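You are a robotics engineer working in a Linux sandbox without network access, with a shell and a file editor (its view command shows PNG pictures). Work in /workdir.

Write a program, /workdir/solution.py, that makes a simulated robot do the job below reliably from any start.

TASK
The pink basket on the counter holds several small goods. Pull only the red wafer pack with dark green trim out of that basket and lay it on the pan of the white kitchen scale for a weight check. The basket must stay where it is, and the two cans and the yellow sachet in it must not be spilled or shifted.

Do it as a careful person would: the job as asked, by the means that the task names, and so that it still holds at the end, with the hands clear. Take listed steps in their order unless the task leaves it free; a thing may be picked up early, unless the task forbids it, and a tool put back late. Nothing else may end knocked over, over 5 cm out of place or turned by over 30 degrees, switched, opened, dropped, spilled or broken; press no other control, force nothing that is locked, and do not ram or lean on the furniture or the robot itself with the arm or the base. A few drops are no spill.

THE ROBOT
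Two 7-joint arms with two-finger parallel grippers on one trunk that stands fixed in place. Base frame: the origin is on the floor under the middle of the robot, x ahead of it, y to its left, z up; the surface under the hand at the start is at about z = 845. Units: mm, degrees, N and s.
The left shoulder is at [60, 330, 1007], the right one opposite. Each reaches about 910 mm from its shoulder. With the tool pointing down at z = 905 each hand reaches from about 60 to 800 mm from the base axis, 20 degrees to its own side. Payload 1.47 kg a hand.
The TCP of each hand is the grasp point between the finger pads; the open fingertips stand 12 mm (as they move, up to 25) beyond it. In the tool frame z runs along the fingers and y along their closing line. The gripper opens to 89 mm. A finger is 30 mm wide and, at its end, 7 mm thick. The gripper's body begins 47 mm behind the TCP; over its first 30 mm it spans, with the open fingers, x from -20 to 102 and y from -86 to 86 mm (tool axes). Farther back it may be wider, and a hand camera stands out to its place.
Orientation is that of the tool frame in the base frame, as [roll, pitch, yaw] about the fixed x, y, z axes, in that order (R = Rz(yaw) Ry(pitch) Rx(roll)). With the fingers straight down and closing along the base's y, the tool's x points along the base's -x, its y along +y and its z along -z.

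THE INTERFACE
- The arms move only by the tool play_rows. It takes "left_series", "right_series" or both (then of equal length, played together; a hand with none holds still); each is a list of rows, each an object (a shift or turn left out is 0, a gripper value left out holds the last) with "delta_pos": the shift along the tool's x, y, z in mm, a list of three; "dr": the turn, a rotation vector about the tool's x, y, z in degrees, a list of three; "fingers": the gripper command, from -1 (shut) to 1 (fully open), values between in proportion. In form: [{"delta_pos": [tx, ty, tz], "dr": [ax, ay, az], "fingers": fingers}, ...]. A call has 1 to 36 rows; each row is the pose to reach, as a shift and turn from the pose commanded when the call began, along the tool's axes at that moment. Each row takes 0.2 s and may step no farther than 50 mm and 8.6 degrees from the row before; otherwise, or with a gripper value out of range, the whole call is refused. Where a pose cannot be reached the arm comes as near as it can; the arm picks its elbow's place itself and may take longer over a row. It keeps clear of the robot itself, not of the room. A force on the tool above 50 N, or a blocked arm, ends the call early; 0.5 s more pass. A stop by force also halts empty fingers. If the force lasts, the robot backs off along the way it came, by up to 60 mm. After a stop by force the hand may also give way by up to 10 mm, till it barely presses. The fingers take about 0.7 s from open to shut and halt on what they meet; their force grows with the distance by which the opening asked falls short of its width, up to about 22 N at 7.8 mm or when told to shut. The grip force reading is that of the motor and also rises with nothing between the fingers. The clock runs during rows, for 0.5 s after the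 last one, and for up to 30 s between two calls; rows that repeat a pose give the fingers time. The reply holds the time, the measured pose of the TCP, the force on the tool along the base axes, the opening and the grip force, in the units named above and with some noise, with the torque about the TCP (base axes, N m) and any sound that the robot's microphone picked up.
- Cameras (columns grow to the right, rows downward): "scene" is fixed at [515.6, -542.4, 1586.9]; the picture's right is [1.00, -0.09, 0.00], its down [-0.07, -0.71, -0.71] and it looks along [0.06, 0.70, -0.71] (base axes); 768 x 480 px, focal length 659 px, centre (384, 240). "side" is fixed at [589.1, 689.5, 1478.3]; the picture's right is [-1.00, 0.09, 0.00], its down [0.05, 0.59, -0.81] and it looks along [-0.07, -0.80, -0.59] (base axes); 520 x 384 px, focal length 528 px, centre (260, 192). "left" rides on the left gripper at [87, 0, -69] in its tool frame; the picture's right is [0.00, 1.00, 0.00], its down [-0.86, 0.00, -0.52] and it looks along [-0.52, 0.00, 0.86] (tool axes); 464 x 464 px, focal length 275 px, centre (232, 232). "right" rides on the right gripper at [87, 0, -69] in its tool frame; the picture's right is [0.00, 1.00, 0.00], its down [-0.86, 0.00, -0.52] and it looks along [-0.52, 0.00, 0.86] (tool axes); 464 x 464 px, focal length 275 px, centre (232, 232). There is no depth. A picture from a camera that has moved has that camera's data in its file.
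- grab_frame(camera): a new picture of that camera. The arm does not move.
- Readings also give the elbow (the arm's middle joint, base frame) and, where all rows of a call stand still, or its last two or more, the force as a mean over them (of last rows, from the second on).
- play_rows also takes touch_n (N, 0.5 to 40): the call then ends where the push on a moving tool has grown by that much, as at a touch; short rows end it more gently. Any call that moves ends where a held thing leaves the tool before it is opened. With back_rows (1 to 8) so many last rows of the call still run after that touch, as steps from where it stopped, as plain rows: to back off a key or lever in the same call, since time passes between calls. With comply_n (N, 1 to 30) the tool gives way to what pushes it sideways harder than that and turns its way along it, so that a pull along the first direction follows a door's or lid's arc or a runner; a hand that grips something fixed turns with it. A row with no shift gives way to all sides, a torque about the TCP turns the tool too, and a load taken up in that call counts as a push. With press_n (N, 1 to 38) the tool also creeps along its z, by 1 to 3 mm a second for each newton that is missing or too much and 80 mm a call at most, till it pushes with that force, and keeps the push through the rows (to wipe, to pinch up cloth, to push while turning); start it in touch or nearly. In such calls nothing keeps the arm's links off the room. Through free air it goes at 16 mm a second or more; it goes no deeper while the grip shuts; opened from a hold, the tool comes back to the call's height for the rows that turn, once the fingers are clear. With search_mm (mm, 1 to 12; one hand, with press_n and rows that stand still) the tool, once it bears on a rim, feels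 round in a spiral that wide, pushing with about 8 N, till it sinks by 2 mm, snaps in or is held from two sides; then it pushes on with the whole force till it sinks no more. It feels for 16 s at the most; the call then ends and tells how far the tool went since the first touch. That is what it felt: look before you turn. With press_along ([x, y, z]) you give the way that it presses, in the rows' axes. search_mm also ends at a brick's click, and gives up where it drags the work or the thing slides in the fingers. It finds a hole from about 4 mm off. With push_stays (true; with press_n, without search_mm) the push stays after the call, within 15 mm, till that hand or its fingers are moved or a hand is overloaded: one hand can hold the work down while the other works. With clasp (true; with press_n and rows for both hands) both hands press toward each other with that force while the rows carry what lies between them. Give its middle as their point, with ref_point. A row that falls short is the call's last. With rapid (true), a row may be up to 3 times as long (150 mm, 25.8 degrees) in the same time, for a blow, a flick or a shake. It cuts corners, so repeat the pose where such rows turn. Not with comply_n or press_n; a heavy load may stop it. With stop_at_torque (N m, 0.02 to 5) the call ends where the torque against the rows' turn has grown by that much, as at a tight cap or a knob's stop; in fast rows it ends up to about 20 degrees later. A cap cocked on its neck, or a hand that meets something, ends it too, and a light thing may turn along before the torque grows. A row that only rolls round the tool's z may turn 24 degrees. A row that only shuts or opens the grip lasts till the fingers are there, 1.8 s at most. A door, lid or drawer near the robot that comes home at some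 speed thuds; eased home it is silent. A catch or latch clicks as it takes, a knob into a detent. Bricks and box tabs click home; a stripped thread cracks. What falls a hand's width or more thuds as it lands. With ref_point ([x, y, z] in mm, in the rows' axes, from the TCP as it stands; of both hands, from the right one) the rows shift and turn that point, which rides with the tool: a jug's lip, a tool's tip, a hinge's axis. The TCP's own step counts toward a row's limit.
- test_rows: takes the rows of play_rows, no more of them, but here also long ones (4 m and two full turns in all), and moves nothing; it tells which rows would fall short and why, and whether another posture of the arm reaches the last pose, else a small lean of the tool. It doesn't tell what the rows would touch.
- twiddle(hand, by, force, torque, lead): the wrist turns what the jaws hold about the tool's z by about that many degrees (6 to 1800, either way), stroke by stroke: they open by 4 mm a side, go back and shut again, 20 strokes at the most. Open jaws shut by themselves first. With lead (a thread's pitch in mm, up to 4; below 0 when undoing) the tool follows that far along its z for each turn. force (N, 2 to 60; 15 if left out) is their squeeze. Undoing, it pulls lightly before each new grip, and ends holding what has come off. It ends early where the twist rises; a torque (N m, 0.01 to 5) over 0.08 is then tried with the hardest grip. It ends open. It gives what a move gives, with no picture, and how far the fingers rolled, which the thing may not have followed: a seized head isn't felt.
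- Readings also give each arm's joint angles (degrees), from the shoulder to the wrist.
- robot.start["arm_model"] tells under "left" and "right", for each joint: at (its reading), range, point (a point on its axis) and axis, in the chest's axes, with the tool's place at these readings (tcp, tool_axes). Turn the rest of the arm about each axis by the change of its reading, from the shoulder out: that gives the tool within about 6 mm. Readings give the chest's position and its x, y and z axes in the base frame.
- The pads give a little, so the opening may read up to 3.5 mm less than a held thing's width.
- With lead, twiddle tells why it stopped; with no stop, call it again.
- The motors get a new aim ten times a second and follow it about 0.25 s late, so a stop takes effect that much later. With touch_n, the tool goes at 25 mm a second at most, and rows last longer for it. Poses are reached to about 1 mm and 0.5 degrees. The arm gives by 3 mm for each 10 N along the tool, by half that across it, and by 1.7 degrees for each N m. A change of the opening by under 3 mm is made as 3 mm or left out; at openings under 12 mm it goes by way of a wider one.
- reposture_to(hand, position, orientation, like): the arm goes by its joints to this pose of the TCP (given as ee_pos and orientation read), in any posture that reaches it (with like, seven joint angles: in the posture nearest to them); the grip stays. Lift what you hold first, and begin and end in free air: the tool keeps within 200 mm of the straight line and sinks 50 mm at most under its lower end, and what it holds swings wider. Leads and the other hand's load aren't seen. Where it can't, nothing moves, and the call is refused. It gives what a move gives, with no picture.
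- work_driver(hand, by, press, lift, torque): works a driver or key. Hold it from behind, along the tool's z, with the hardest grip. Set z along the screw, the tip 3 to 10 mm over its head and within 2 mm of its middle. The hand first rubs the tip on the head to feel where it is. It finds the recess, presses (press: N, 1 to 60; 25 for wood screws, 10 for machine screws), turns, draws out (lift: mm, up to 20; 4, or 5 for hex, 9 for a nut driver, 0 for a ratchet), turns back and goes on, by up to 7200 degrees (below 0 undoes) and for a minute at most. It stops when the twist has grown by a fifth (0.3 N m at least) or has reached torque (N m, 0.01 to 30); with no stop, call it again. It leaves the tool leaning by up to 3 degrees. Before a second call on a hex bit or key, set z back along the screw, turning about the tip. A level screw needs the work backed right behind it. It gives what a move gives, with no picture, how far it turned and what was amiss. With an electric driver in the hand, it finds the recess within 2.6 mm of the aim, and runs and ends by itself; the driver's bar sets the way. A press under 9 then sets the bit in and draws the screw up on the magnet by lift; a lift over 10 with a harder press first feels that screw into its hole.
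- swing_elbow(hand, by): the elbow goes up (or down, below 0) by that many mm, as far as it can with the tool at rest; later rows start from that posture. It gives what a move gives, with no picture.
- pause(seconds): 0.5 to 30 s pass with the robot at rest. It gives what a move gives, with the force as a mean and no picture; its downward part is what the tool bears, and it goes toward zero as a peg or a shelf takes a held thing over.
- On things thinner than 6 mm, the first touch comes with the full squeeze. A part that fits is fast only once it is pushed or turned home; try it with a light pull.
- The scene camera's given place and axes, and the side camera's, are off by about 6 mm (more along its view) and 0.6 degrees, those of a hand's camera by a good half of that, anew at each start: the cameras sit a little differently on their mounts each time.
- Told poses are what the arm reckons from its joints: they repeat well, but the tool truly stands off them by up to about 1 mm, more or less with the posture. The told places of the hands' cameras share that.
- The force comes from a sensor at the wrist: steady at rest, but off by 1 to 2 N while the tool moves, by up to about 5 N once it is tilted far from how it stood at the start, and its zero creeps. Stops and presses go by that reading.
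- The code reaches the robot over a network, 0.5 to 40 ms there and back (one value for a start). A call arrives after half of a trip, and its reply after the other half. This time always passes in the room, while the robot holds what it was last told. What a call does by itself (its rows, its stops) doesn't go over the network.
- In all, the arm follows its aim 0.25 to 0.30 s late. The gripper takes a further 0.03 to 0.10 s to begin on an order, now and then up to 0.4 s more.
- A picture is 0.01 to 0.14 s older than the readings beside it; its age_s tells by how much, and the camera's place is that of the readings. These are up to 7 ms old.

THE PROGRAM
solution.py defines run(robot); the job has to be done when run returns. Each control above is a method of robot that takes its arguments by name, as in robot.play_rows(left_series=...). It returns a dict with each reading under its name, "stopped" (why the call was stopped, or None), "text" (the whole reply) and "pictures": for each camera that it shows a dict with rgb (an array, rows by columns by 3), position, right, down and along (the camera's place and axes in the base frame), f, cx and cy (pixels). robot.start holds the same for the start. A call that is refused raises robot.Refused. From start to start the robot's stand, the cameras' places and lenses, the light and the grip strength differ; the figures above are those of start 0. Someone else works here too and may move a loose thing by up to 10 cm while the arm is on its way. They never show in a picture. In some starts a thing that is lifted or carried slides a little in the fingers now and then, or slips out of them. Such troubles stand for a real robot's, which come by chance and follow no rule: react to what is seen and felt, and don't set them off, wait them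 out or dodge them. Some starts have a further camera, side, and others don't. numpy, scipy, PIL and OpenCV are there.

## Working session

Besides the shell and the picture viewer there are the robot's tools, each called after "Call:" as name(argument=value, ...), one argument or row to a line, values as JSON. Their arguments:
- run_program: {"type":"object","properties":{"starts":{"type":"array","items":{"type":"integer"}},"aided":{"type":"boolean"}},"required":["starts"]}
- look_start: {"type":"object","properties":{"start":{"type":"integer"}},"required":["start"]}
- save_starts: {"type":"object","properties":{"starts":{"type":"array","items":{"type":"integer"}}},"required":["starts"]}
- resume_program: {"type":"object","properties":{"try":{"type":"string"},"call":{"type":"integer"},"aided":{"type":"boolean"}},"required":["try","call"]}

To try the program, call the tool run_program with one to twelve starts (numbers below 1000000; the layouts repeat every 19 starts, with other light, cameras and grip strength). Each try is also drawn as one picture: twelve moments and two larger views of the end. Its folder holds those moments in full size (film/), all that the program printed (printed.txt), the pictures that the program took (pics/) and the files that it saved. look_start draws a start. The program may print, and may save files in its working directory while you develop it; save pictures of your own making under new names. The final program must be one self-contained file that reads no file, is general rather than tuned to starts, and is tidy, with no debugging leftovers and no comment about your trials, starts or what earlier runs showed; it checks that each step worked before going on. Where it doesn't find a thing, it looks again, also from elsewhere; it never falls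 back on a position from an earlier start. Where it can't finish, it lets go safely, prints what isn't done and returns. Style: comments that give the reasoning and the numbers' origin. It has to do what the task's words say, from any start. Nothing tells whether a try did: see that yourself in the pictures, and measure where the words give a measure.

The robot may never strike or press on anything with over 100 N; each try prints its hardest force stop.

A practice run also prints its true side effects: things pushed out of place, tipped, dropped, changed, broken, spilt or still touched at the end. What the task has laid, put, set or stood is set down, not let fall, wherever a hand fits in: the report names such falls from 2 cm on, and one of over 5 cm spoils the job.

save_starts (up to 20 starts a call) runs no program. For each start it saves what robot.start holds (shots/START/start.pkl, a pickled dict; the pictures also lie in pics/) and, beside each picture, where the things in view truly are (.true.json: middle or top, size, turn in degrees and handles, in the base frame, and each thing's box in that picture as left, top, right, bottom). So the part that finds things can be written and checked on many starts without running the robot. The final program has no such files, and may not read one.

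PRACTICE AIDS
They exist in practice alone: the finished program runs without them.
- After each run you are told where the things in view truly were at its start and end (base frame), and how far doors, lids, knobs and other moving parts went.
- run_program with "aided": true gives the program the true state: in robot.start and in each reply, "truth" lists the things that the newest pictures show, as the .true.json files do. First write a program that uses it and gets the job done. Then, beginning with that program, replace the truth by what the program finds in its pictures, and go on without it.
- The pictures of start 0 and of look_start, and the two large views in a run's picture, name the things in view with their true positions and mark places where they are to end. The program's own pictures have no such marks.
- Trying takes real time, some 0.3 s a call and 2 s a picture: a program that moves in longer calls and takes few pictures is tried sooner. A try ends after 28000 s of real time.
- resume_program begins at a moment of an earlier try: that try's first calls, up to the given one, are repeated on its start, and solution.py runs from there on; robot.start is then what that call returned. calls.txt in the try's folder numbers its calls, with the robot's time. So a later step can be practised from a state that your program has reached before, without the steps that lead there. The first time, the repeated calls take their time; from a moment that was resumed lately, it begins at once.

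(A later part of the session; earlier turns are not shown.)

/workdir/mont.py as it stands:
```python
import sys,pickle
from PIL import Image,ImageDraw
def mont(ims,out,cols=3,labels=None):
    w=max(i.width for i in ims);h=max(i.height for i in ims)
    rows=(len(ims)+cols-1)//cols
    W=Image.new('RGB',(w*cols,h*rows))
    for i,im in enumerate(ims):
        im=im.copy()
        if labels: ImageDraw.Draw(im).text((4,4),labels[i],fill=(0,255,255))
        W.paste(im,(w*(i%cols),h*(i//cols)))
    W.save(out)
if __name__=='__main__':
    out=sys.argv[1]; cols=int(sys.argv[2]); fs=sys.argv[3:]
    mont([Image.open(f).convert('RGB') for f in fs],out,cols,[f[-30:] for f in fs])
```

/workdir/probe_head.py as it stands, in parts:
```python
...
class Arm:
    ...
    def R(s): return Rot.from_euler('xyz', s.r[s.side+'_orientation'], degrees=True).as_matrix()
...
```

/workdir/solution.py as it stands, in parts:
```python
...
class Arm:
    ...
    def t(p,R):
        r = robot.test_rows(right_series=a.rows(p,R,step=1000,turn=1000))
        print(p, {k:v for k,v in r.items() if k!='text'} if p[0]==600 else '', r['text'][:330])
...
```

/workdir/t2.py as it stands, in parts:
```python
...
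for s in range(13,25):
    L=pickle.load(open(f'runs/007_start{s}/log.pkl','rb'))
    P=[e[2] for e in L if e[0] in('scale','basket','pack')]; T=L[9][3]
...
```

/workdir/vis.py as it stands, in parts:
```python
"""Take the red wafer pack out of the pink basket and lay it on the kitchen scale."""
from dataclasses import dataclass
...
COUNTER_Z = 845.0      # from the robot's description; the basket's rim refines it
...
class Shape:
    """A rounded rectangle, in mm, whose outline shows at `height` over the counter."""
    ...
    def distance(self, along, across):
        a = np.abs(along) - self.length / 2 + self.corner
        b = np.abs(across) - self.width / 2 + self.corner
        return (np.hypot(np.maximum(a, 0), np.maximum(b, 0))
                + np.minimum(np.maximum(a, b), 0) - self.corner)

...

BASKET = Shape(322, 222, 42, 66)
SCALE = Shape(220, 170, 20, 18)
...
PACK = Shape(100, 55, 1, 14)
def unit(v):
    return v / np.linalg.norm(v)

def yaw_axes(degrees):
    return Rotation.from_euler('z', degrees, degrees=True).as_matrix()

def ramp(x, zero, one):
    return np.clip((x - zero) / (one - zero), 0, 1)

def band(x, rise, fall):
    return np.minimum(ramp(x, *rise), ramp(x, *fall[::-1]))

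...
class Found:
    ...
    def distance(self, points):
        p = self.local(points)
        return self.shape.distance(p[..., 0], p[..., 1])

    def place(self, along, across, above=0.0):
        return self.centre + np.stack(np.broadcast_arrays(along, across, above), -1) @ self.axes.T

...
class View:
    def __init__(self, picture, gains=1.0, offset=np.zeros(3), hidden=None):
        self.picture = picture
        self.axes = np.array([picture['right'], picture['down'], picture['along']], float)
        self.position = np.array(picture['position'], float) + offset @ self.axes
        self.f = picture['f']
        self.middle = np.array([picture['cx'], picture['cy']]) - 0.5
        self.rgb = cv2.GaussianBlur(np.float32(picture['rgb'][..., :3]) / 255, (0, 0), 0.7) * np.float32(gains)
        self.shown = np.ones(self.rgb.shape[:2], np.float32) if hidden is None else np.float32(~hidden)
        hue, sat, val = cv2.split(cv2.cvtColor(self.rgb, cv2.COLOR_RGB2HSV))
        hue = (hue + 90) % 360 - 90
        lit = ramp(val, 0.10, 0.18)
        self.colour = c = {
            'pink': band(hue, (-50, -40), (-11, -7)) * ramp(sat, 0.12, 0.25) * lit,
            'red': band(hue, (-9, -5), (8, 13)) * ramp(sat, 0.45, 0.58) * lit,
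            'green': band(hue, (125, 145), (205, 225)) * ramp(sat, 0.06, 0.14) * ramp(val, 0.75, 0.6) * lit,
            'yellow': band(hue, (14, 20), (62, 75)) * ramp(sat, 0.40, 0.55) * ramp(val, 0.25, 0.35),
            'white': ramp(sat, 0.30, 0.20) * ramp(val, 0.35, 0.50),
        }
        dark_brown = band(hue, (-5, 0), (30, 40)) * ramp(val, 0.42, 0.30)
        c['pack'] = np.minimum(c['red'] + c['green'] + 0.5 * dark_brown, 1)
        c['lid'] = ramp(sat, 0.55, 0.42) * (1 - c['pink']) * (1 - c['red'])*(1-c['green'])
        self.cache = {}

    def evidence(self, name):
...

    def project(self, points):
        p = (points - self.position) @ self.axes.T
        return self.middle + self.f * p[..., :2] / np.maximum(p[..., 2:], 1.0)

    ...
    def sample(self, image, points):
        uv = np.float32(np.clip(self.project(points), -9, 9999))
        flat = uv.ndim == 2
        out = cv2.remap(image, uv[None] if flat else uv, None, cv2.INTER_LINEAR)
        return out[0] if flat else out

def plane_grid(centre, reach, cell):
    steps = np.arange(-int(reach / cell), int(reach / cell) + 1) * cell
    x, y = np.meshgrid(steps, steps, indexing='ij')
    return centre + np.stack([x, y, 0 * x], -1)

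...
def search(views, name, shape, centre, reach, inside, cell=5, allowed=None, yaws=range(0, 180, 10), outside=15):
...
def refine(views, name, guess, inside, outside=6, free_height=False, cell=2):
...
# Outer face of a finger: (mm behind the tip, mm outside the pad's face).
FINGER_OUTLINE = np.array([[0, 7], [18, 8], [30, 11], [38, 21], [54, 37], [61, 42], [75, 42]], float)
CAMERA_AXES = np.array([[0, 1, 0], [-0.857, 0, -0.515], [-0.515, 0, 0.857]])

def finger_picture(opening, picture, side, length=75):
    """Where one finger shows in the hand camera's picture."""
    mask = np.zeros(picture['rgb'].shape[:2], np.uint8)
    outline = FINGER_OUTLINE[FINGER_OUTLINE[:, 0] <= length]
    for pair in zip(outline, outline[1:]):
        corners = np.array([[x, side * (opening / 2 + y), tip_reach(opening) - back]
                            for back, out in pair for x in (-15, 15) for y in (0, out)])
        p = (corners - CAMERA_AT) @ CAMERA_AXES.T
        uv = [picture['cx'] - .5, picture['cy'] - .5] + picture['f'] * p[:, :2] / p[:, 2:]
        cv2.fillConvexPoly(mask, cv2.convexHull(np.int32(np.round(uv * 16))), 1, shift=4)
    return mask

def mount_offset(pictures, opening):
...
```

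View /tmp/c.png

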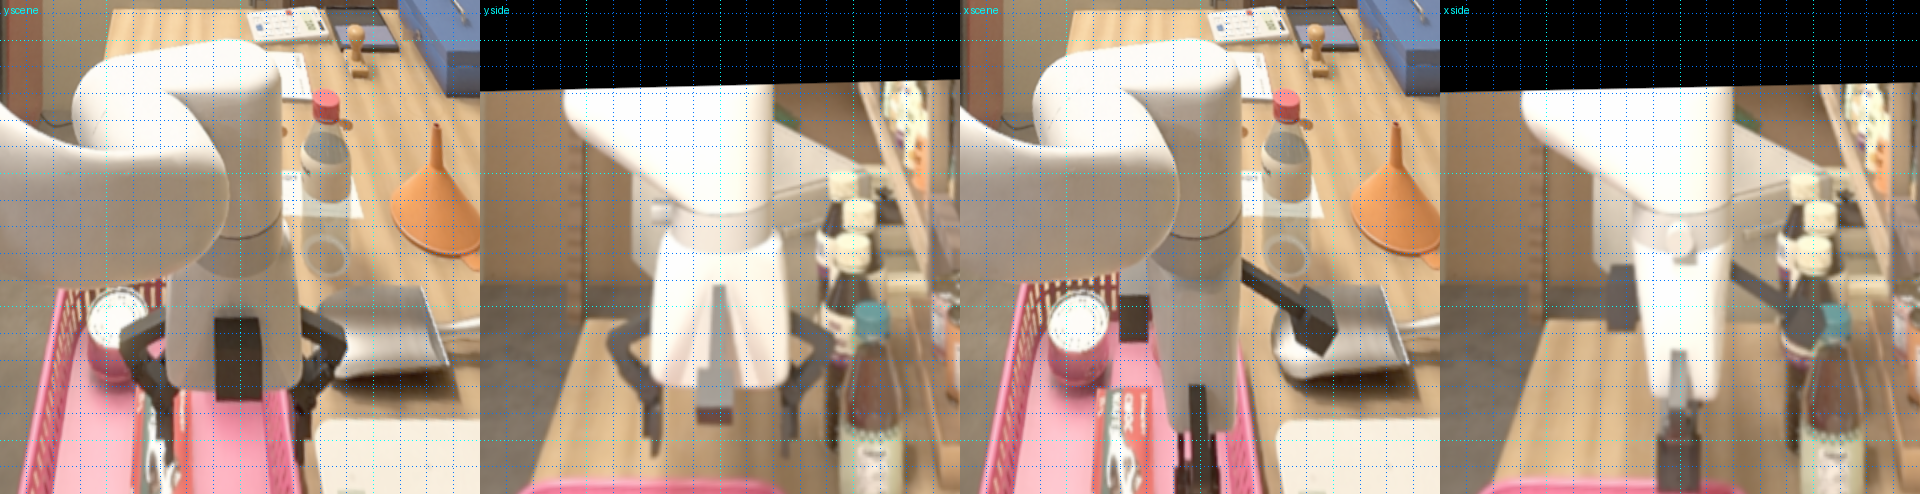

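```bash
cd /workdir; python3 - <<'E'
s=open('vis.py').read()
s=s.replace("[[0, 7], [18, 8], [30, 11], [38, 21], [54, 37], [61, 42], [75, 42]]","[[0, 7], [18, 8], [36, 17], [56, 28], [76, 42], [90, 42]]")
s=s.replace("BASKET = Shape(322, 222, 42, 66)","BASKET = Shape(324, 224, 42, 68)")
s=s.replace("length=75","length=60")
s+='''

def stereo(views, rows, cols, heights, window):
    first = views[0]
    v, u = np.meshgrid(rows, cols, indexing='ij')
    rays = first.rays(np.stack([u, v], -1))
    rays /= rays[..., 2:]

    def mean(image):
        return cv2.blur(image, (window, window))

    def points(z):
        return first.position + rays * (z - first.position[2])

    a = first.rgb[v, u]
    mean_a = mean(a)
    var_a = (mean(a * a) - mean_a ** 2).sum(-1)
    match = np.zeros((len(heights), *v.shape), np.float32)
    for k, z in enumerate(heights):
        at = points(z)
        for other in views[1:]:
            b = other.sample(other.rgb, at)
            mean_b = mean(b)
            var_b = (mean(b * b) - mean_b ** 2).sum(-1)
            shared = (mean(a * b) - mean_a * mean_b).sum(-1)
            match[k] += 2 * shared / (var_a + var_b + 6e-4) * (mean(other.sample(other.shown, at)) > 0.99)
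    match *= (mean(first.shown[v, u]) > 0.99) / (len(views) - 1)
    best = match.argmax(0)
    far = np.abs(np.arange(len(heights))[:, None, None] - best) > 4
    return points(heights[best][..., None]), match.max(0), np.where(far, match, 0).max(0)


def fit_plane(points):
    rng = np.random.default_rng(0)
    best = None
    for _ in range(150):
        a, b, c = points[rng.choice(len(points), 3, replace=False)]
        normal = np.cross(b - a, c - a)
        if np.linalg.norm(normal) > 100:
            near = np.abs((points - a) @ unit(normal)) < 6
            if best is None or near.sum() > best.sum():
                best = near
    if best is None:
        return None
    for _ in range(3):
        middle = points[best].mean(0)
        normal = np.linalg.svd(points[best] - middle, full_matrices=False)[2][2]
        best = np.abs((points - middle) @ normal) < 8
    return middle, normal * np.sign(normal[2])


def find_pack(views, near, counter_z, reach=200, debug=None):
    rough = search(views[:1], 'pack', Shape(80, 50, 1, 0), np.array([*near[:2], counter_z + 25]), reach, inside=25, cell=3, outside=8, yaws=range(0, 180, 15))
    first = views[0]
    corners = first.project(rough.place(np.array([-60, -60, 60, 60]), np.array([-36, 36, 36, -36])))
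    low = np.maximum(corners.min(0).astype(int) - 5, 0)
    high = np.minimum(corners.max(0).astype(int) + 6, first.shown.shape[::-1])
    cols, rows = np.arange(low[0], high[0]), np.arange(low[1], high[1])
    box = np.ix_(rows, cols)
    within = cv2.fillConvexPoly(np.zeros(first.shown.shape, np.uint8), np.int32(corners), 1)[box] > 0
    own = ndimage.binary_opening((first.colour['pack'][box] > 0.4) & within)
    own = ndimage.binary_fill_holes(ndimage.binary_closing(own, iterations=3))
    points, match, rival = stereo(views, rows, cols, np.arange(counter_z - 10, counter_z + 125, 1.5), 7)
    good = ndimage.binary_erosion(own, iterations=2) & (match > 0.7)
    if good.sum() < 100: return None
    middle, normal = fit_plane(points[good])
    along = unit(rough.axes[:, 0] - normal * normal @ np.eye(3) * 0 - (rough.axes[:, 0] @ normal) * normal)
    axes = np.column_stack([along, np.cross(normal, along), normal])
    # the outline (the seam) lies below the bulging top face
    guess = Found(PACK, middle - 6 * normal, axes, 0)
    fits = [refine(views, 'pack', Found(PACK, guess.centre, axes @ yaw_axes(t), 0), 28, 6) for t in (0, 90)]
    pack = max(fits, key=lambda f: f.score)
    if debug is not None: debug.update(own=own, good=good, box=box, rough=rough, points=points)
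    return pack


def find_cans(views, basket, counter_z):
    cans = []
    for _ in range(3):
        def free(p):
            ok = basket.distance(p) < -25
            for can in cans:
                ok &= np.hypot(*(p - can.centre)[..., :2].T).T > 45
            return ok
        found = [search(views, 'lid', Shape(d, d, d / 2, 0), np.array([*basket.centre[:2], counter_z + h]), 170, inside=d, cell=3, allowed=free, yaws=[0], outside=8)
                 for d in (54,59,64) for h in range(30, 111, 10)]
        best = max(found, key=lambda f: f.score)
        cans.append(refine(views, 'lid', best, 40, 6, free_height=True))
    return cans
'''
open('vis.py','w').write(s)
E
cat > t4.py <<'E'
from vis import *
import pickle,time
from PIL import Image
from mont import mont
def tpack(t):
    if 'corners' in t:
        c=np.array(t['corners']); e=[c[1]-c[0],c[2]-c[1]]
        L=max([(c[1]-c[0]+c[2]-c[3])/2,(c[2]-c[1]+c[3]-c[0])/2],key=np.linalg.norm); S=min([(c[1]-c[0]+c[2]-c[3])/2,(c[2]-c[1]+c[3]-c[0])/2],key=np.linalg.norm)
        return np.array(t['centre']),unit(L),unit(S)
    return np.array(t['centre']),np.array([0,1.,0]),np.array([1.,0,0])
ims=[];lab=[]
for s in range(13,25):
    L=pickle.load(open(f'runs/007_start{s}/log.pkl','rb'))
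    P=[e[2] for e in L if e[0] in('scale','basket','pack')]; T=L[9][3]
    m=finger_picture(88.9,P[0],1)|finger_picture(88.9,P[0],-1)
    hid=ndimage.binary_dilation(m,iterations=14); hid[425:]=True
    sh=mount_offset(P,88.9)[:,:2]; d=108/P[0]['f']
    off=np.array([-sh[:,0].mean()*d, -(sh[:,1].mean()-2)*d, (sh[1,0]-sh[0,0])/226*108])
    st=np.array(T['kitchen scale']['centre'],float); st[2]=863
    v=View(P[0]); px=v.sample(v.rgb,plane_grid(st+[18,0,0],60,3)).reshape(-1,3)
    ok=px.max(1)<.97
    w=np.median(px[ok] if ok.sum()>30 else px,0); gains=w.mean()/w
    for tag in ('pack','fallen'):
        E=[e for e in L if e[0]==tag and e[1]=='right']
        W=[View(e[2],gains,off,hid) for e in E]
        c,l,sx=tpack(E[0][3]['wafer pack'])
        t0=time.time(); dbg={}
        p=find_pack(W,c+[20,20,0],845,debug=dbg); t1=time.time()-t0
        sg=np.sign(p.axes[:,0]@l)
        print(s,tag,'err',(p.centre-c).round(1),'ang',np.degrees(np.arccos(min(1,abs(p.axes[:,0]@l)))).round(0),'pitch',np.degrees(np.arcsin([p.axes[2,0],sg*l[2]])).round(0),'roll',np.degrees(np.arcsin([p.axes[2,1],sx[2]*np.sign(sx@p.axes[:,1])])).round(0),round(p.score,2),round(dbg['rough'].score,2),dbg['good'].sum(),round(t1,2), gains.round(2) if tag=='pack' else '',ok.mean().round(1))
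        if tag=='fallen':
            im=np.uint8(np.clip(W[0].rgb,0,1)*255); ev=np.uint8(np.clip(W[0].evidence('pack')*100+100,0,255))[...,None].repeat(3,2)
            q=W[0].project(p.place(np.array([-50,-50,50,50]),np.array([-27.5,27.5,27.5,-27.5])))
            cv2.polylines(im,[np.int32(q)],True,(0,255,0)); cc=q.mean(0).astype(int).clip(90,370)
            ims.append(Image.fromarray(np.hstack([x[cc[1]-90:cc[1]+90,cc[0]-90:cc[0]+90] for x in(im,ev)]))); lab.append(str(s))
        else:
            b=Found(BASKET,np.r_[T['pink basket']['centre'][:2],913.],yaw_axes(90),1)
            t0=time.time(); cans=find_cans(W,b,845)
            print('    cans',[( (k.centre-b.centre*[1,1,0]).round(0).tolist(),k.shape.length,round(k.score,2)) for k in cans],round(time.time()-t0,1))
mont(ims,'/tmp/d.png',4,lab)
E
python3 t4.py
```

```text
13 pack err [ 2.1 -2.1 -7. ] ang 1.0 pitch [-1.  0.] roll [-2. -0.] 0.66 0.56 2457 1.53 [0.98 0.99 1.03] 0.9
    cans [([61.0, 118.0, 919.0], 59, np.float64(0.6)), ([-50.0, 87.0, 929.0], 64, np.float64(0.55)), ([-16.0, -56.0, 877.0], 54, np.float64(0.43))] 2.0Traceback (most recent call last):
  File "/workdir/t4.py", line 29, in <module>
    sg=np.sign(p.axes[:,0]@l)
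               ^^^^^^
AttributeError: 'NoneType' object has no attribute 'axes'
```

View /tmp/d.png

```text
The path /tmp/d.png does not exist. Please provide a valid path.
```

```bash
cd /workdir; python3 - <<'E'
s=open('t4.py').read()
s=s.replace("        sg=np.sign","        if p is None: print(s,tag,'NONE'); continue\n        sg=np.sign")
s=s.replace("print('    cans'","0 and print('    cans'").replace("cans=find_cans(W,b,845)","cans=[]")
open('t4.py','w').write(s)
E
python3 t4.py; python3 - <<'E'
import pickle
L=pickle.load(open('/workdir/runs/007_start13/log.pkl','rb'))
for e in L: print(e[0],e[2]['position'],e[2]['along'].round(3),e[2]['age_s'] if 'age_s' in e[2] else '')
E
```

```text
13 pack err [ 2.1 -2.1 -7. ] ang 1.0 pitch [-1.  0.] roll [-2. -0.] 0.66 0.56 2457 1.73 [0.98 0.99 1.03] 0.9
13 fallen NONE
14 pack err [ 0.4 -4.9 -5.1] ang 1.0 pitch [-1.  0.] roll [-2. -0.] 0.62 0.55 2279 2.15 [0.98 0.99 1.04] 0.0
14 fallen err [  1.1 -18.6  -5.9] ang 2.0 pitch [-3. -1.] roll [-2. -3.] 0.33 0.39 1737 1.52  0.0
15 pack err [-0.6 -1.4 -2.8] ang 0.0 pitch [0. 0.] roll [-1. -0.] 0.66 0.58 2242 1.45 [0.99 0.99 1.02] 0.0
15 fallen err [-0.1 -0.7 -3.4] ang 0.0 pitch [0. 0.] roll [-2. -2.] 0.64 0.58 2320 1.47  0.0
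16 pack err [ 0.9  2.3 -8.8] ang 0.0 pitch [-0.  0.] roll [-1. -0.] 0.65 0.6 2301 1.67 [0.92 0.99 1.1 ] 1.0
16 fallen err [ 0.5  1.2 -9. ] ang 4.0 pitch [42. 38.] roll [-18. -16.] 0.53 0.4 1298 1.14  1.0
17 pack err [-0.4 -1.7 -4.3] ang 0.0 pitch [0. 0.] roll [-2. -0.] 0.69 0.61 2411 1.49 [0.98 1.   1.03] 1.0
17 fallen err [ 0.2 -1.3 -4.4] ang 1.0 pitch [-0. -0.] roll [-2. -2.] 0.68 0.6 2330 1.38  1.0
18 pack err [ 2.4 -0.9 -2.4] ang 1.0 pitch [-1.  0.] roll [-3. -0.] 0.63 0.56 2281 1.91 [0.95 0.99 1.06] 0.0
18 fallen err [ 1.4 -7.7 -1.3] ang 9.0 pitch [62. 56.] roll [  1. -12.] 0.4 0.42 963 0.72  0.0
19 pack err [ 2.6 -0.3 -1.8] ang 1.0 pitch [-0.  0.] roll [-1. -0.] 0.56 0.48 2312 1.16 [1.   1.   1.01] 0.0
19 fallen err [10.5 92.2 25.3] ang 79.0 pitch [-77.   1.] roll [-13.  -8.] 0.52 0.38 618 0.92  0.0
20 pack err [-0.   0.4 -4.9] ang 0.0 pitch [0. 0.] roll [-2. -0.] 0.64 0.57 2260 1.07 [0.93 0.99 1.08] 1.0
20 fallen err [-170.2  214.9  -67.7] ang 27.0 pitch [-24. -23.] roll [-22.  17.] 0.24 0.39 373 0.85  1.0
21 pack err [ 0.1 -0.6 -6.6] ang 0.0 pitch [-0.  0.] roll [-3. -0.] 0.55 0.5 1302 1.06 [0.98 0.98 1.04] 0.0
21 fallen err [42.4 83.1 29.2] ang 88.0 pitch [-74.  -2.] roll [-16.  -1.] 0.45 0.4 603 0.72  0.0
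22 pack err [ 1.5 -1.9 -1.7] ang 0.0 pitch [0. 0.] roll [-4. -0.] 0.64 0.57 2450 1.24 [0.94 0.99 1.07] 1.0
22 fallen err [-86.6 101.3   5.9] ang 60.0 pitch [83. 23.] roll [  7. -16.] 0.44 0.36 632 1.21  1.0
23 pack err [ 1.1  1.  -5.1] ang 1.0 pitch [-1.  0.] roll [-3. -0.] 0.62 0.5 2280 1.06 [1.02 0.99 0.99] 1.0
23 fallen err [ 1.3  1.2 -5.6] ang 1.0 pitch [-2. -1.] roll [-2. -2.] 0.54 0.47 1913 1.21  1.0
24 pack err [ 0.8 -4.7 -5.4] ang 1.0 pitch [-1.  0.] roll [-2. -0.] 0.65 0.54 2263 1.22 [0.97 0.99 1.04] 0.0
24 fallen err [ 1.5 -3.5 -7.1] ang 1.0 pitch [ 0. -1.] roll [-1. -4.] 0.54 0.4 875 0.92  0.0
start [ 861.3 -360.4 1681.1] [-0.4    0.362 -0.842] 0.11
start [ 264.1 -177.  1228. ] [ 0.517 -0.001 -0.856] 0.05
start [ 275.7  148.4 1210.6] [ 0.517 -0.001 -0.856] 0.043
start [ 395.4  437.2 1681.1] [ 0.218 -0.508 -0.833] 0.07
scale [ 654.7  -60.2 1300.7] [-0.002 -0.    -1.   ] 0.034
scale [ 676.6 -115.7 1299.2] [-0.002  0.    -1.   ] 0.018
basket [ 409.9  -34.8 1299.3] [ 0.002 -0.001 -1.   ] 0.046
basket [ 445.9  -82.4 1298.9] [-0.006 -0.006 -1.   ] 0.046
pack [ 433.5   -1.4 1169.3] [-0.004 -0.005 -1.   ] 0.037
pack [ 470.2  -50.9 1170.5] [-0.004  0.009 -1.   ] 0.038
hover [ 506.6   64.4 1057.3] [-0.    -0.114 -0.994] 0.022
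hover [506.1  63.4 999.5] [ 0.001 -0.112 -0.994] 0.032
hover [506.   63.3 998.9] [ 0.    -0.099 -0.995] 0.043
touch [506.7  63.7 970. ] [-0.004 -0.106 -0.994] 0.035
gripped [506.6  63.9 978.2] [-0.005 -0.105 -0.994] 0.019
lifted [ 506.4   63.5 1068.5] [-0.005 -0.106 -0.994] 0.031
carried [ 720.5   -5.7 1071.3] [-0.091 -0.045 -0.995] 0.028
dropped [ 720.    -5.3 1170.7] [-0.092 -0.044 -0.995] 0.02
fallen [ 583.5  -45.3 1169.3] [ 0.001 -0.003 -1.   ] 0.05
fallen [ 609.6  -94.9 1170.2] [-0.006  0.    -1.   ] 0.048
fallen [ 861.3 -360.4 1681.1] [-0.4    0.362 -0.842] 0.058
```

View /tmp/d.png

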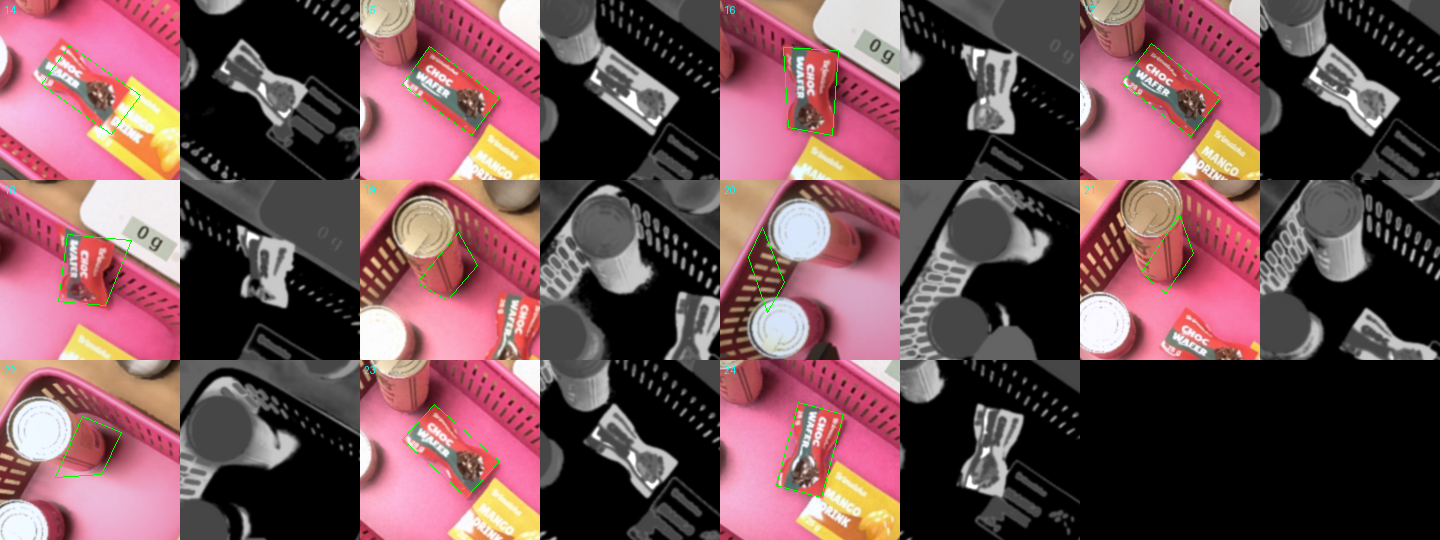

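```bash
cd /workdir; cat > t5.py <<'E'
from vis import *
import pickle,time,sys
from PIL import Image
from mont import mont
ims=[];lab=[]
for s in (13,14,19,20,21,22):
    L=pickle.load(open(f'runs/007_start{s}/log.pkl','rb'))
    P=[e[2] for e in L if e[0] in('scale','basket','pack')]; T=L[9][3]
    st=np.array(T['kitchen scale']['centre'],float); st[2]=863
    v=View(P[0]); px=v.sample(v.rgb,plane_grid(st+[18,0,0],60,3)).reshape(-1,3)
    ok=px.max(1)<.97
    w=np.median(px[ok] if ok.sum()>30 else px,0); gains=w.mean()/w
    e=[e for e in L if e[0]=='fallen'][0]
    v=View(e[2],gains); c=v.colour
    im=np.uint8(np.clip(v.rgb,0,1)*255)[:320]
    ev=np.uint8(255*np.clip(np.stack([c['red']+.5*c['yellow'],c['green']+.5*c['yellow'],c['pink']*.7],-1),0,1))[:320]
    ims+= [Image.fromarray(im),Image.fromarray(ev)]
mont(ims,'/tmp/e.png',4)
E
python3 t5.py
```

```text
(no output)
```

View /tmp/e.png

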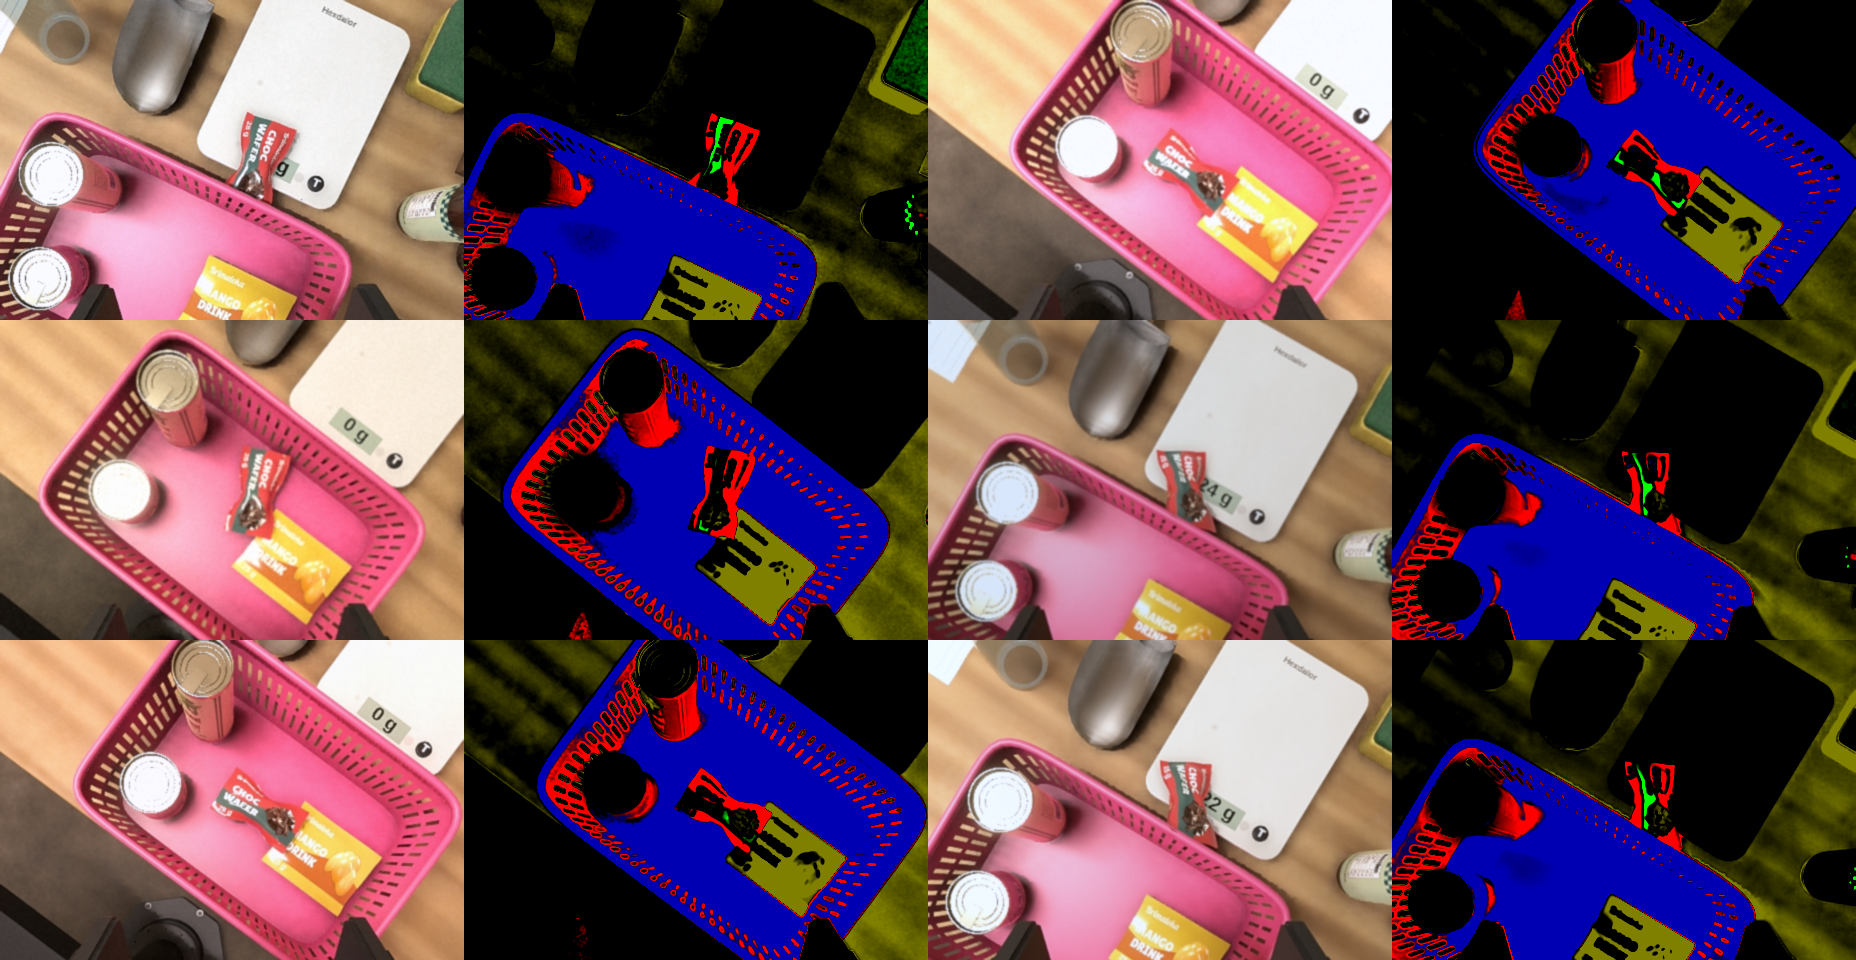

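```bash
cd /workdir; python3 - <<'E'
s=open('vis.py').read()
a=s.index("        lit = ramp(val, 0.10, 0.18)"); b=s.index("    def project(self, points):")
s=s[:a]+'''        warmth = 1 - self.rgb[..., 1] / np.maximum(self.rgb[..., 0], 0.02)
        lit = ramp(val, 0.10, 0.18)
        self.colour = {
            'pink': band(hue, (-50, -40), (-11, -7)) * ramp(sat, 0.10, 0.20) * lit,
            'red': band(hue, (-9, -5), (8, 13)) * ramp(sat, 0.45, 0.58) * ramp(val, 0.22, 0.45),
            'trim': ramp(warmth, 0.10, 0.0) * ramp(val, 0.72, 0.60) * lit,
            'yellow': band(hue, (14, 20), (62, 75)) * ramp(sat, 0.35, 0.50) * ramp(val, 0.25, 0.35),
            'white': ramp(sat, 0.30, 0.20) * ramp(val, 0.35, 0.50),
            'lid': ramp(warmth, 0.19, 0.12) * ramp(sat, 0.58, 0.48) * ramp(val, 0.2, 0.3),
        }
        self.cache = {}
        self.cans = []

    def pack_colours(self):
        c = self.colour
        red = c['red'] * self.shown
        for can in self.cans:
            turn = np.linspace(0, 2 * np.pi, 24)[:, None]
            r = can.shape.corner + 3
            ring = self.project(can.place(r * np.cos(turn), r * np.sin(turn), np.array([0, -can.shape.height])))
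            red = red * cv2.fillConvexPoly(np.ones_like(red), cv2.convexHull(np.int32(ring.reshape(-1, 2))), 0.2)
        size = int(32 * self.f / max(self.position[2] - COUNTER_Z - 20, 100)) | 1
        between = cv2.morphologyEx(np.float32(red), cv2.MORPH_CLOSE, cv2.getStructuringElement(cv2.MORPH_ELLIPSE, (size, size)))
        other = np.minimum(c['pink'] + c['yellow'], 1)
        return red, between * c['trim'] * self.shown, between * (1 - other) * self.shown

    def evidence(self, name):
        if name not in self.cache:
            c = self.colour
            if name == 'pack':
                red, trim, body = self.pack_colours()
                c['pack'], c['pack red'], c['pack trim'] = np.float32(body), np.float32(red), np.float32(trim)
                e = body + trim - np.minimum(c['pink'] + c['yellow'] + 0.5 * c['white'] * (1 - body), 1)
            else:
                e = 2 * c[name] - 1
            self.cache[name] = cv2.GaussianBlur(np.float32(e * self.shown), (0, 0), 1.0)
        return self.cache[name]

'''+s[b:]
s=s.replace("middle - 6 * normal","middle - 2 * normal")
s=s.replace("cans.append(refine(views, 'lid', best, 40, 6, free_height=True))","""can = refine(views, 'lid', best, 40, 6, free_height=True)
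        can.shape = Shape(can.shape.length, can.shape.length, can.shape.corner, can.centre[2] - counter_z)
        cans.append(can)""").replace("for _ in range(3):\n        def free","for _ in range(2):\n        def free")
open('vis.py','w').write(s)
s=open('t4.py').read()
s=s.replace("    for tag in ('pack','fallen'):","""    b=Found(BASKET,np.r_[T['pink basket']['centre'][:2],913.],yaw_axes(90),1)
    t0=time.time(); cans=find_cans([View(p,gains,off,hid) for p in P[2:]],b,845)
    print('    cans',[( (k.centre-b.centre*[1,1,0]).round(0).tolist(),k.shape.length,round(float(k.score),2)) for k in cans],round(time.time()-t0,1))
    for tag in ('pack','fallen'):""").replace("        c,l,sx=","        for w_ in W: w_.cans=cans\n        c,l,sx=")
a=s.index("        else:\n            b=Found"); b=s.index("mont(ims")
s=s[:a]+s[b:]
open('t4.py','w').write(s)
E
rm -f /tmp/d.png; python3 t4.py
```

```text
    cans [([-50.0, 105.0, 891.0], 64, 0.84), ([61.0, 118.0, 919.0], 59, 0.82)] 3.6
13 pack err [ 1.2 -3.2 -2.2] ang 1.0 pitch [1. 0.] roll [-2. -0.] 0.78 0.64 3231 1.62 [0.98 0.99 1.03] 0.9
13 fallen err [10.7 -1.1 -3.4] ang 5.0 pitch [-3.  2.] roll [8. 2.] 0.49 0.5 1806 1.41  0.9
    cans [([-50.0, 102.0, 890.0], 64, 0.86), ([53.0, 107.0, 934.0], 54, 0.76)] 3.5
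14 pack err [-0.3 -5.7 -0.3] ang 1.0 pitch [-1. -0.] roll [0. 0.] 0.75 0.67 2995 1.18 [0.98 0.99 1.04] 0.0
14 fallen err [ 0.7 -3.8  0.4] ang 1.0 pitch [-2. -1.] roll [11. -3.] 0.62 0.54 1554 0.86  0.0
    cans [([58.0, 120.0, 921.0], 59, 0.84), ([-52.0, 105.0, 896.0], 64, 0.83)] 1.9
15 pack err [-1.4 -2.3  2. ] ang 2.0 pitch [2. 0.] roll [-0. -0.] 0.76 0.69 2907 0.94 [0.99 0.99 1.02] 0.0
15 fallen err [-0.7 -1.2  1.6] ang 1.0 pitch [1. 0.] roll [ 1. -2.] 0.75 0.67 3052 1.02  0.0
    cans [([60.0, 122.0, 920.0], 59, 0.85), ([-51.0, 108.0, 896.0], 64, 0.82)] 2.1
16 pack err [ 0.1  1.5 -3.9] ang 1.0 pitch [-1. -0.] roll [-0.  0.] 0.76 0.67 2930 1.48 [0.92 0.99 1.1 ] 1.0
16 fallen err [-0.8  0.9 -2.6] ang 4.0 pitch [42. 38.] roll [-17. -16.] 0.71 0.6 2700 0.77  1.0
    cans [([-51.0, 106.0, 893.0], 64, 0.84), ([59.0, 118.0, 921.0], 59, 0.83)] 2.6
17 pack err [-1.1 -2.4  0.5] ang 2.0 pitch [2. 0.] roll [-1. -0.] 0.79 0.69 3158 1.37 [0.98 1.   1.03] 1.0
17 fallen err [-0.8 -2.3  0.5] ang 2.0 pitch [ 1. -0.] roll [-2. -2.] 0.77 0.67 3271 1.23  1.0
    cans [([-47.0, 107.0, 892.0], 64, 0.86), ([57.0, 111.0, 935.0], 54, 0.81)] 2.9
18 pack err [ 1.7 -1.7  2.5] ang 1.0 pitch [-1. -0.] roll [1. 0.] 0.74 0.68 2987 1.45 [0.95 0.99 1.06] 0.0
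18 fallen err [ 0.3 -2.8  2.3] ang 5.0 pitch [-61. -56.] roll [16. 12.] 0.62 0.57 2137 0.65  0.0
    cans [([-48.0, 106.0, 891.0], 64, 0.86), ([61.0, 121.0, 919.0], 59, 0.79)] 2.7
19 pack err [ 1.7 -1.3  2.9] ang 1.0 pitch [-1. -0.] roll [-0.  0.] 0.74 0.61 3021 0.97 [1.   1.   1.01] 0.0
19 fallen err [ 4.3  1.3 -6.1] ang 0.0 pitch [1. 1.] roll [-3. -8.] 0.71 0.58 2915 0.72  0.0
    cans [([-51.0, 106.0, 895.0], 64, 0.84), ([58.0, 121.0, 920.0], 59, 0.84)] 2.2
20 pack err [-0.7 -0.6 -0.1] ang 2.0 pitch [2. 0.] roll [-1. -0.] 0.73 0.67 2908 1.26 [0.93 0.99 1.08] 1.0
20 fallen err [0.7 2.  0.8] ang 3.0 pitch [-26. -23.] roll [ 8. 17.] 0.44 0.46 1414 0.82  1.0
    cans [([-51.0, 108.0, 889.0], 64, 0.88), ([59.0, 120.0, 919.0], 59, 0.48)] 2.5
21 pack err [-1.  -1.4 -0.5] ang 1.0 pitch [1. 0.] roll [-2. -0.] 0.77 0.65 3224 0.88 [0.98 0.98 1.04] 0.0
21 fallen err [-0.2  0.3 -1.3] ang 1.0 pitch [-3. -2.] roll [ 0. -1.] 0.7 0.56 2703 0.86  0.0
    cans [([-49.0, 106.0, 892.0], 64, 0.87), ([60.0, 118.0, 921.0], 59, 0.81)] 2.5
22 pack err [ 0.7 -2.7  3.1] ang 2.0 pitch [2. 0.] roll [-3. -0.] 0.75 0.67 3158 1.51 [0.94 0.99 1.07] 1.0
22 fallen err [ 0.9 -0.2  9. ] ang 4.0 pitch [-27. -23.] roll [ 7. 16.] 0.45 0.45 1583 0.99  1.0
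    cans [([-50.0, 108.0, 893.0], 64, 0.86), ([60.0, 121.0, 920.0], 59, 0.82)] 3.5
23 pack err [ 0.4  0.1 -0.2] ang 1.0 pitch [-1. -0.] roll [1. 0.] 0.74 0.63 2985 1.9 [1.02 0.99 0.99] 1.0
23 fallen err [0.1 0.3 0.5] ang 2.0 pitch [ 1. -1.] roll [-4. -2.] 0.66 0.58 2885 1.54  1.0
    cans [([59.0, 114.0, 920.0], 59, 0.83), ([-50.0, 101.0, 893.0], 64, 0.84)] 3.4
24 pack err [ 0.1 -5.6 -0.3] ang 1.0 pitch [0. 0.] roll [-1. -0.] 0.76 0.65 2919 1.86 [0.97 0.99 1.04] 0.0
24 fallen err [ 0.6 -4.3 -1. ] ang 1.0 pitch [ 0. -1.] roll [ 2. -4.] 0.69 0.6 1967 1.39  0.0
```

View /tmp/d.png

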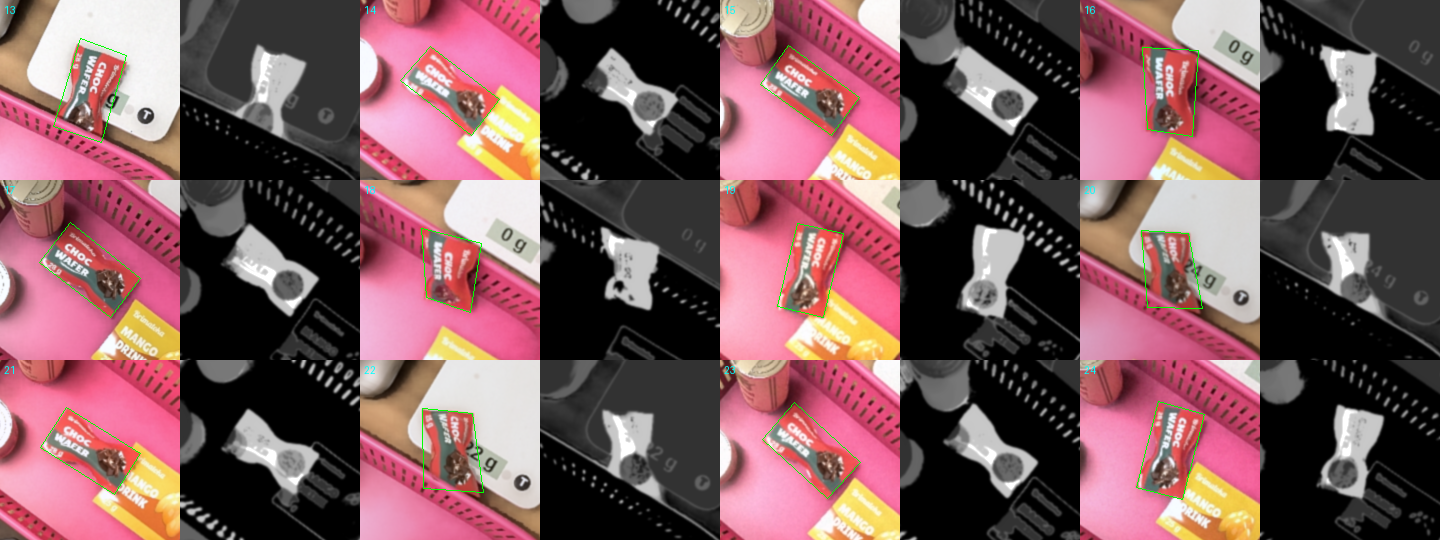

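```bash
cd /workdir; cat > t6.py <<'E'
from vis import *
import pickle,time,sys
from PIL import Image
from mont import mont
ims=[]
for s in (13,15,19,21):
    L=pickle.load(open(f'runs/007_start{s}/log.pkl','rb'))
    P=[e[2] for e in L if e[0] in('scale','basket','pack')]; T=L[9][3]
    m=finger_picture(88.9,P[0],1,90)|finger_picture(88.9,P[0],-1,90)
    hid=ndimage.binary_dilation(m,iterations=14); hid[425:]=True
    W=[View(p,hidden=hid) for p in P[:2]]
    t0=time.time()
    zc=W[0].position[2]
    hs=zc-1/np.linspace(1/(zc-825),1/(zc-1090),70)
    pts,match,rival=stereo(W,np.arange(464),np.arange(464),hs,7)
    good=(match>.8)&(rival<match-.15)&(pts[...,2]>870)
    z=pts[...,2]
    sm=ndimage.median_filter(z,7); good&=np.abs(z-sm)<8
    good=ndimage.binary_opening(good,np.ones((4,4)))
    q=pts[good]
    im=np.zeros((400,400,3),np.uint8)
    c=np.array(T['kitchen scale']['centre'])-[100,0,0]
    for p in q[np.argsort(q[:,2])]:
        i,j=int(200-(p[0]-c[0])/2),int(200-(p[1]-c[1])/2)
        if 0<=i<400 and 0<=j<400: im[i,j]=cv2.applyColorMap(np.uint8([[np.clip(p[2]-845,0,255)]]),cv2.COLORMAP_JET)[0,0,::-1]
    for n,t in T.items():
        if 'size' in t and 'centre' in t:
            p=t['centre']; i,j=int(200-(p[0]-c[0])/2),int(200-(p[1]-c[1])/2)
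            a=np.radians(t.get('yaw',0)); R=np.array([[np.cos(a),-np.sin(a)],[np.sin(a),np.cos(a)]])
            k=np.array([[1,1],[1,-1],[-1,-1],[-1,1]])*t['size'][:2]/2@R.T
            cv2.polylines(im,[np.int32(np.c_[j-k[:,1]/2,i-k[:,0]/2])],True,(90,90,90))
    print(s,time.time()-t0,len(q))
    ims.append(Image.fromarray(im))
mont(ims,'/tmp/f.png',4)
E
python3 t6.py
```

```text
Still running in the background as job /tmp/bash_jobs.1000/54173afba0eb (pid 2452).
```

View /tmp/f.png

```text
The path /tmp/f.png does not exist. Please provide a valid path.
```

```bash
cat /tmp/bash_jobs.1000/54173afba0eb/stdout; ps aux | grep t6 | head -3; kill -- -$(cat /tmp/bash_jobs.1000/54173afba0eb/pid); cd /workdir; python3 - <<'E'
s=open('t6.py').read()
s=s.replace("im[i,j]=cv2.applyColorMap(np.uint8([[np.clip(p[2]-845,0,255)]]),cv2.COLORMAP_JET)[0,0,::-1]","im[i,j]=JET[int(np.clip(p[2]-845,0,255))]")
s=s.replace("ims=[]\n","ims=[]\nJET=cv2.applyColorMap(np.uint8([np.arange(256)]),cv2.COLORMAP_JET)[0,:,::-1]\n")
s=s.replace("    good=(match>.8)","    print('stereo',time.time()-t0,flush=True)\n    good=(match>.8)")
open('t6.py','w').write(s)
E
timeout 100 python3 t6.py
```

```text
agent     2478  0.0  0.0   4320  2636 ?        S    21:49   0:00 grep t6
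stereo 11.756739616394043
13 12.08241605758667 12839
stereo 10.675564527511597
15 10.880935907363892 9669
stereo 11.318735122680664
19 11.596428394317627 10622
stereo 14.30069875717163
21 14.5723397731781 10438
```

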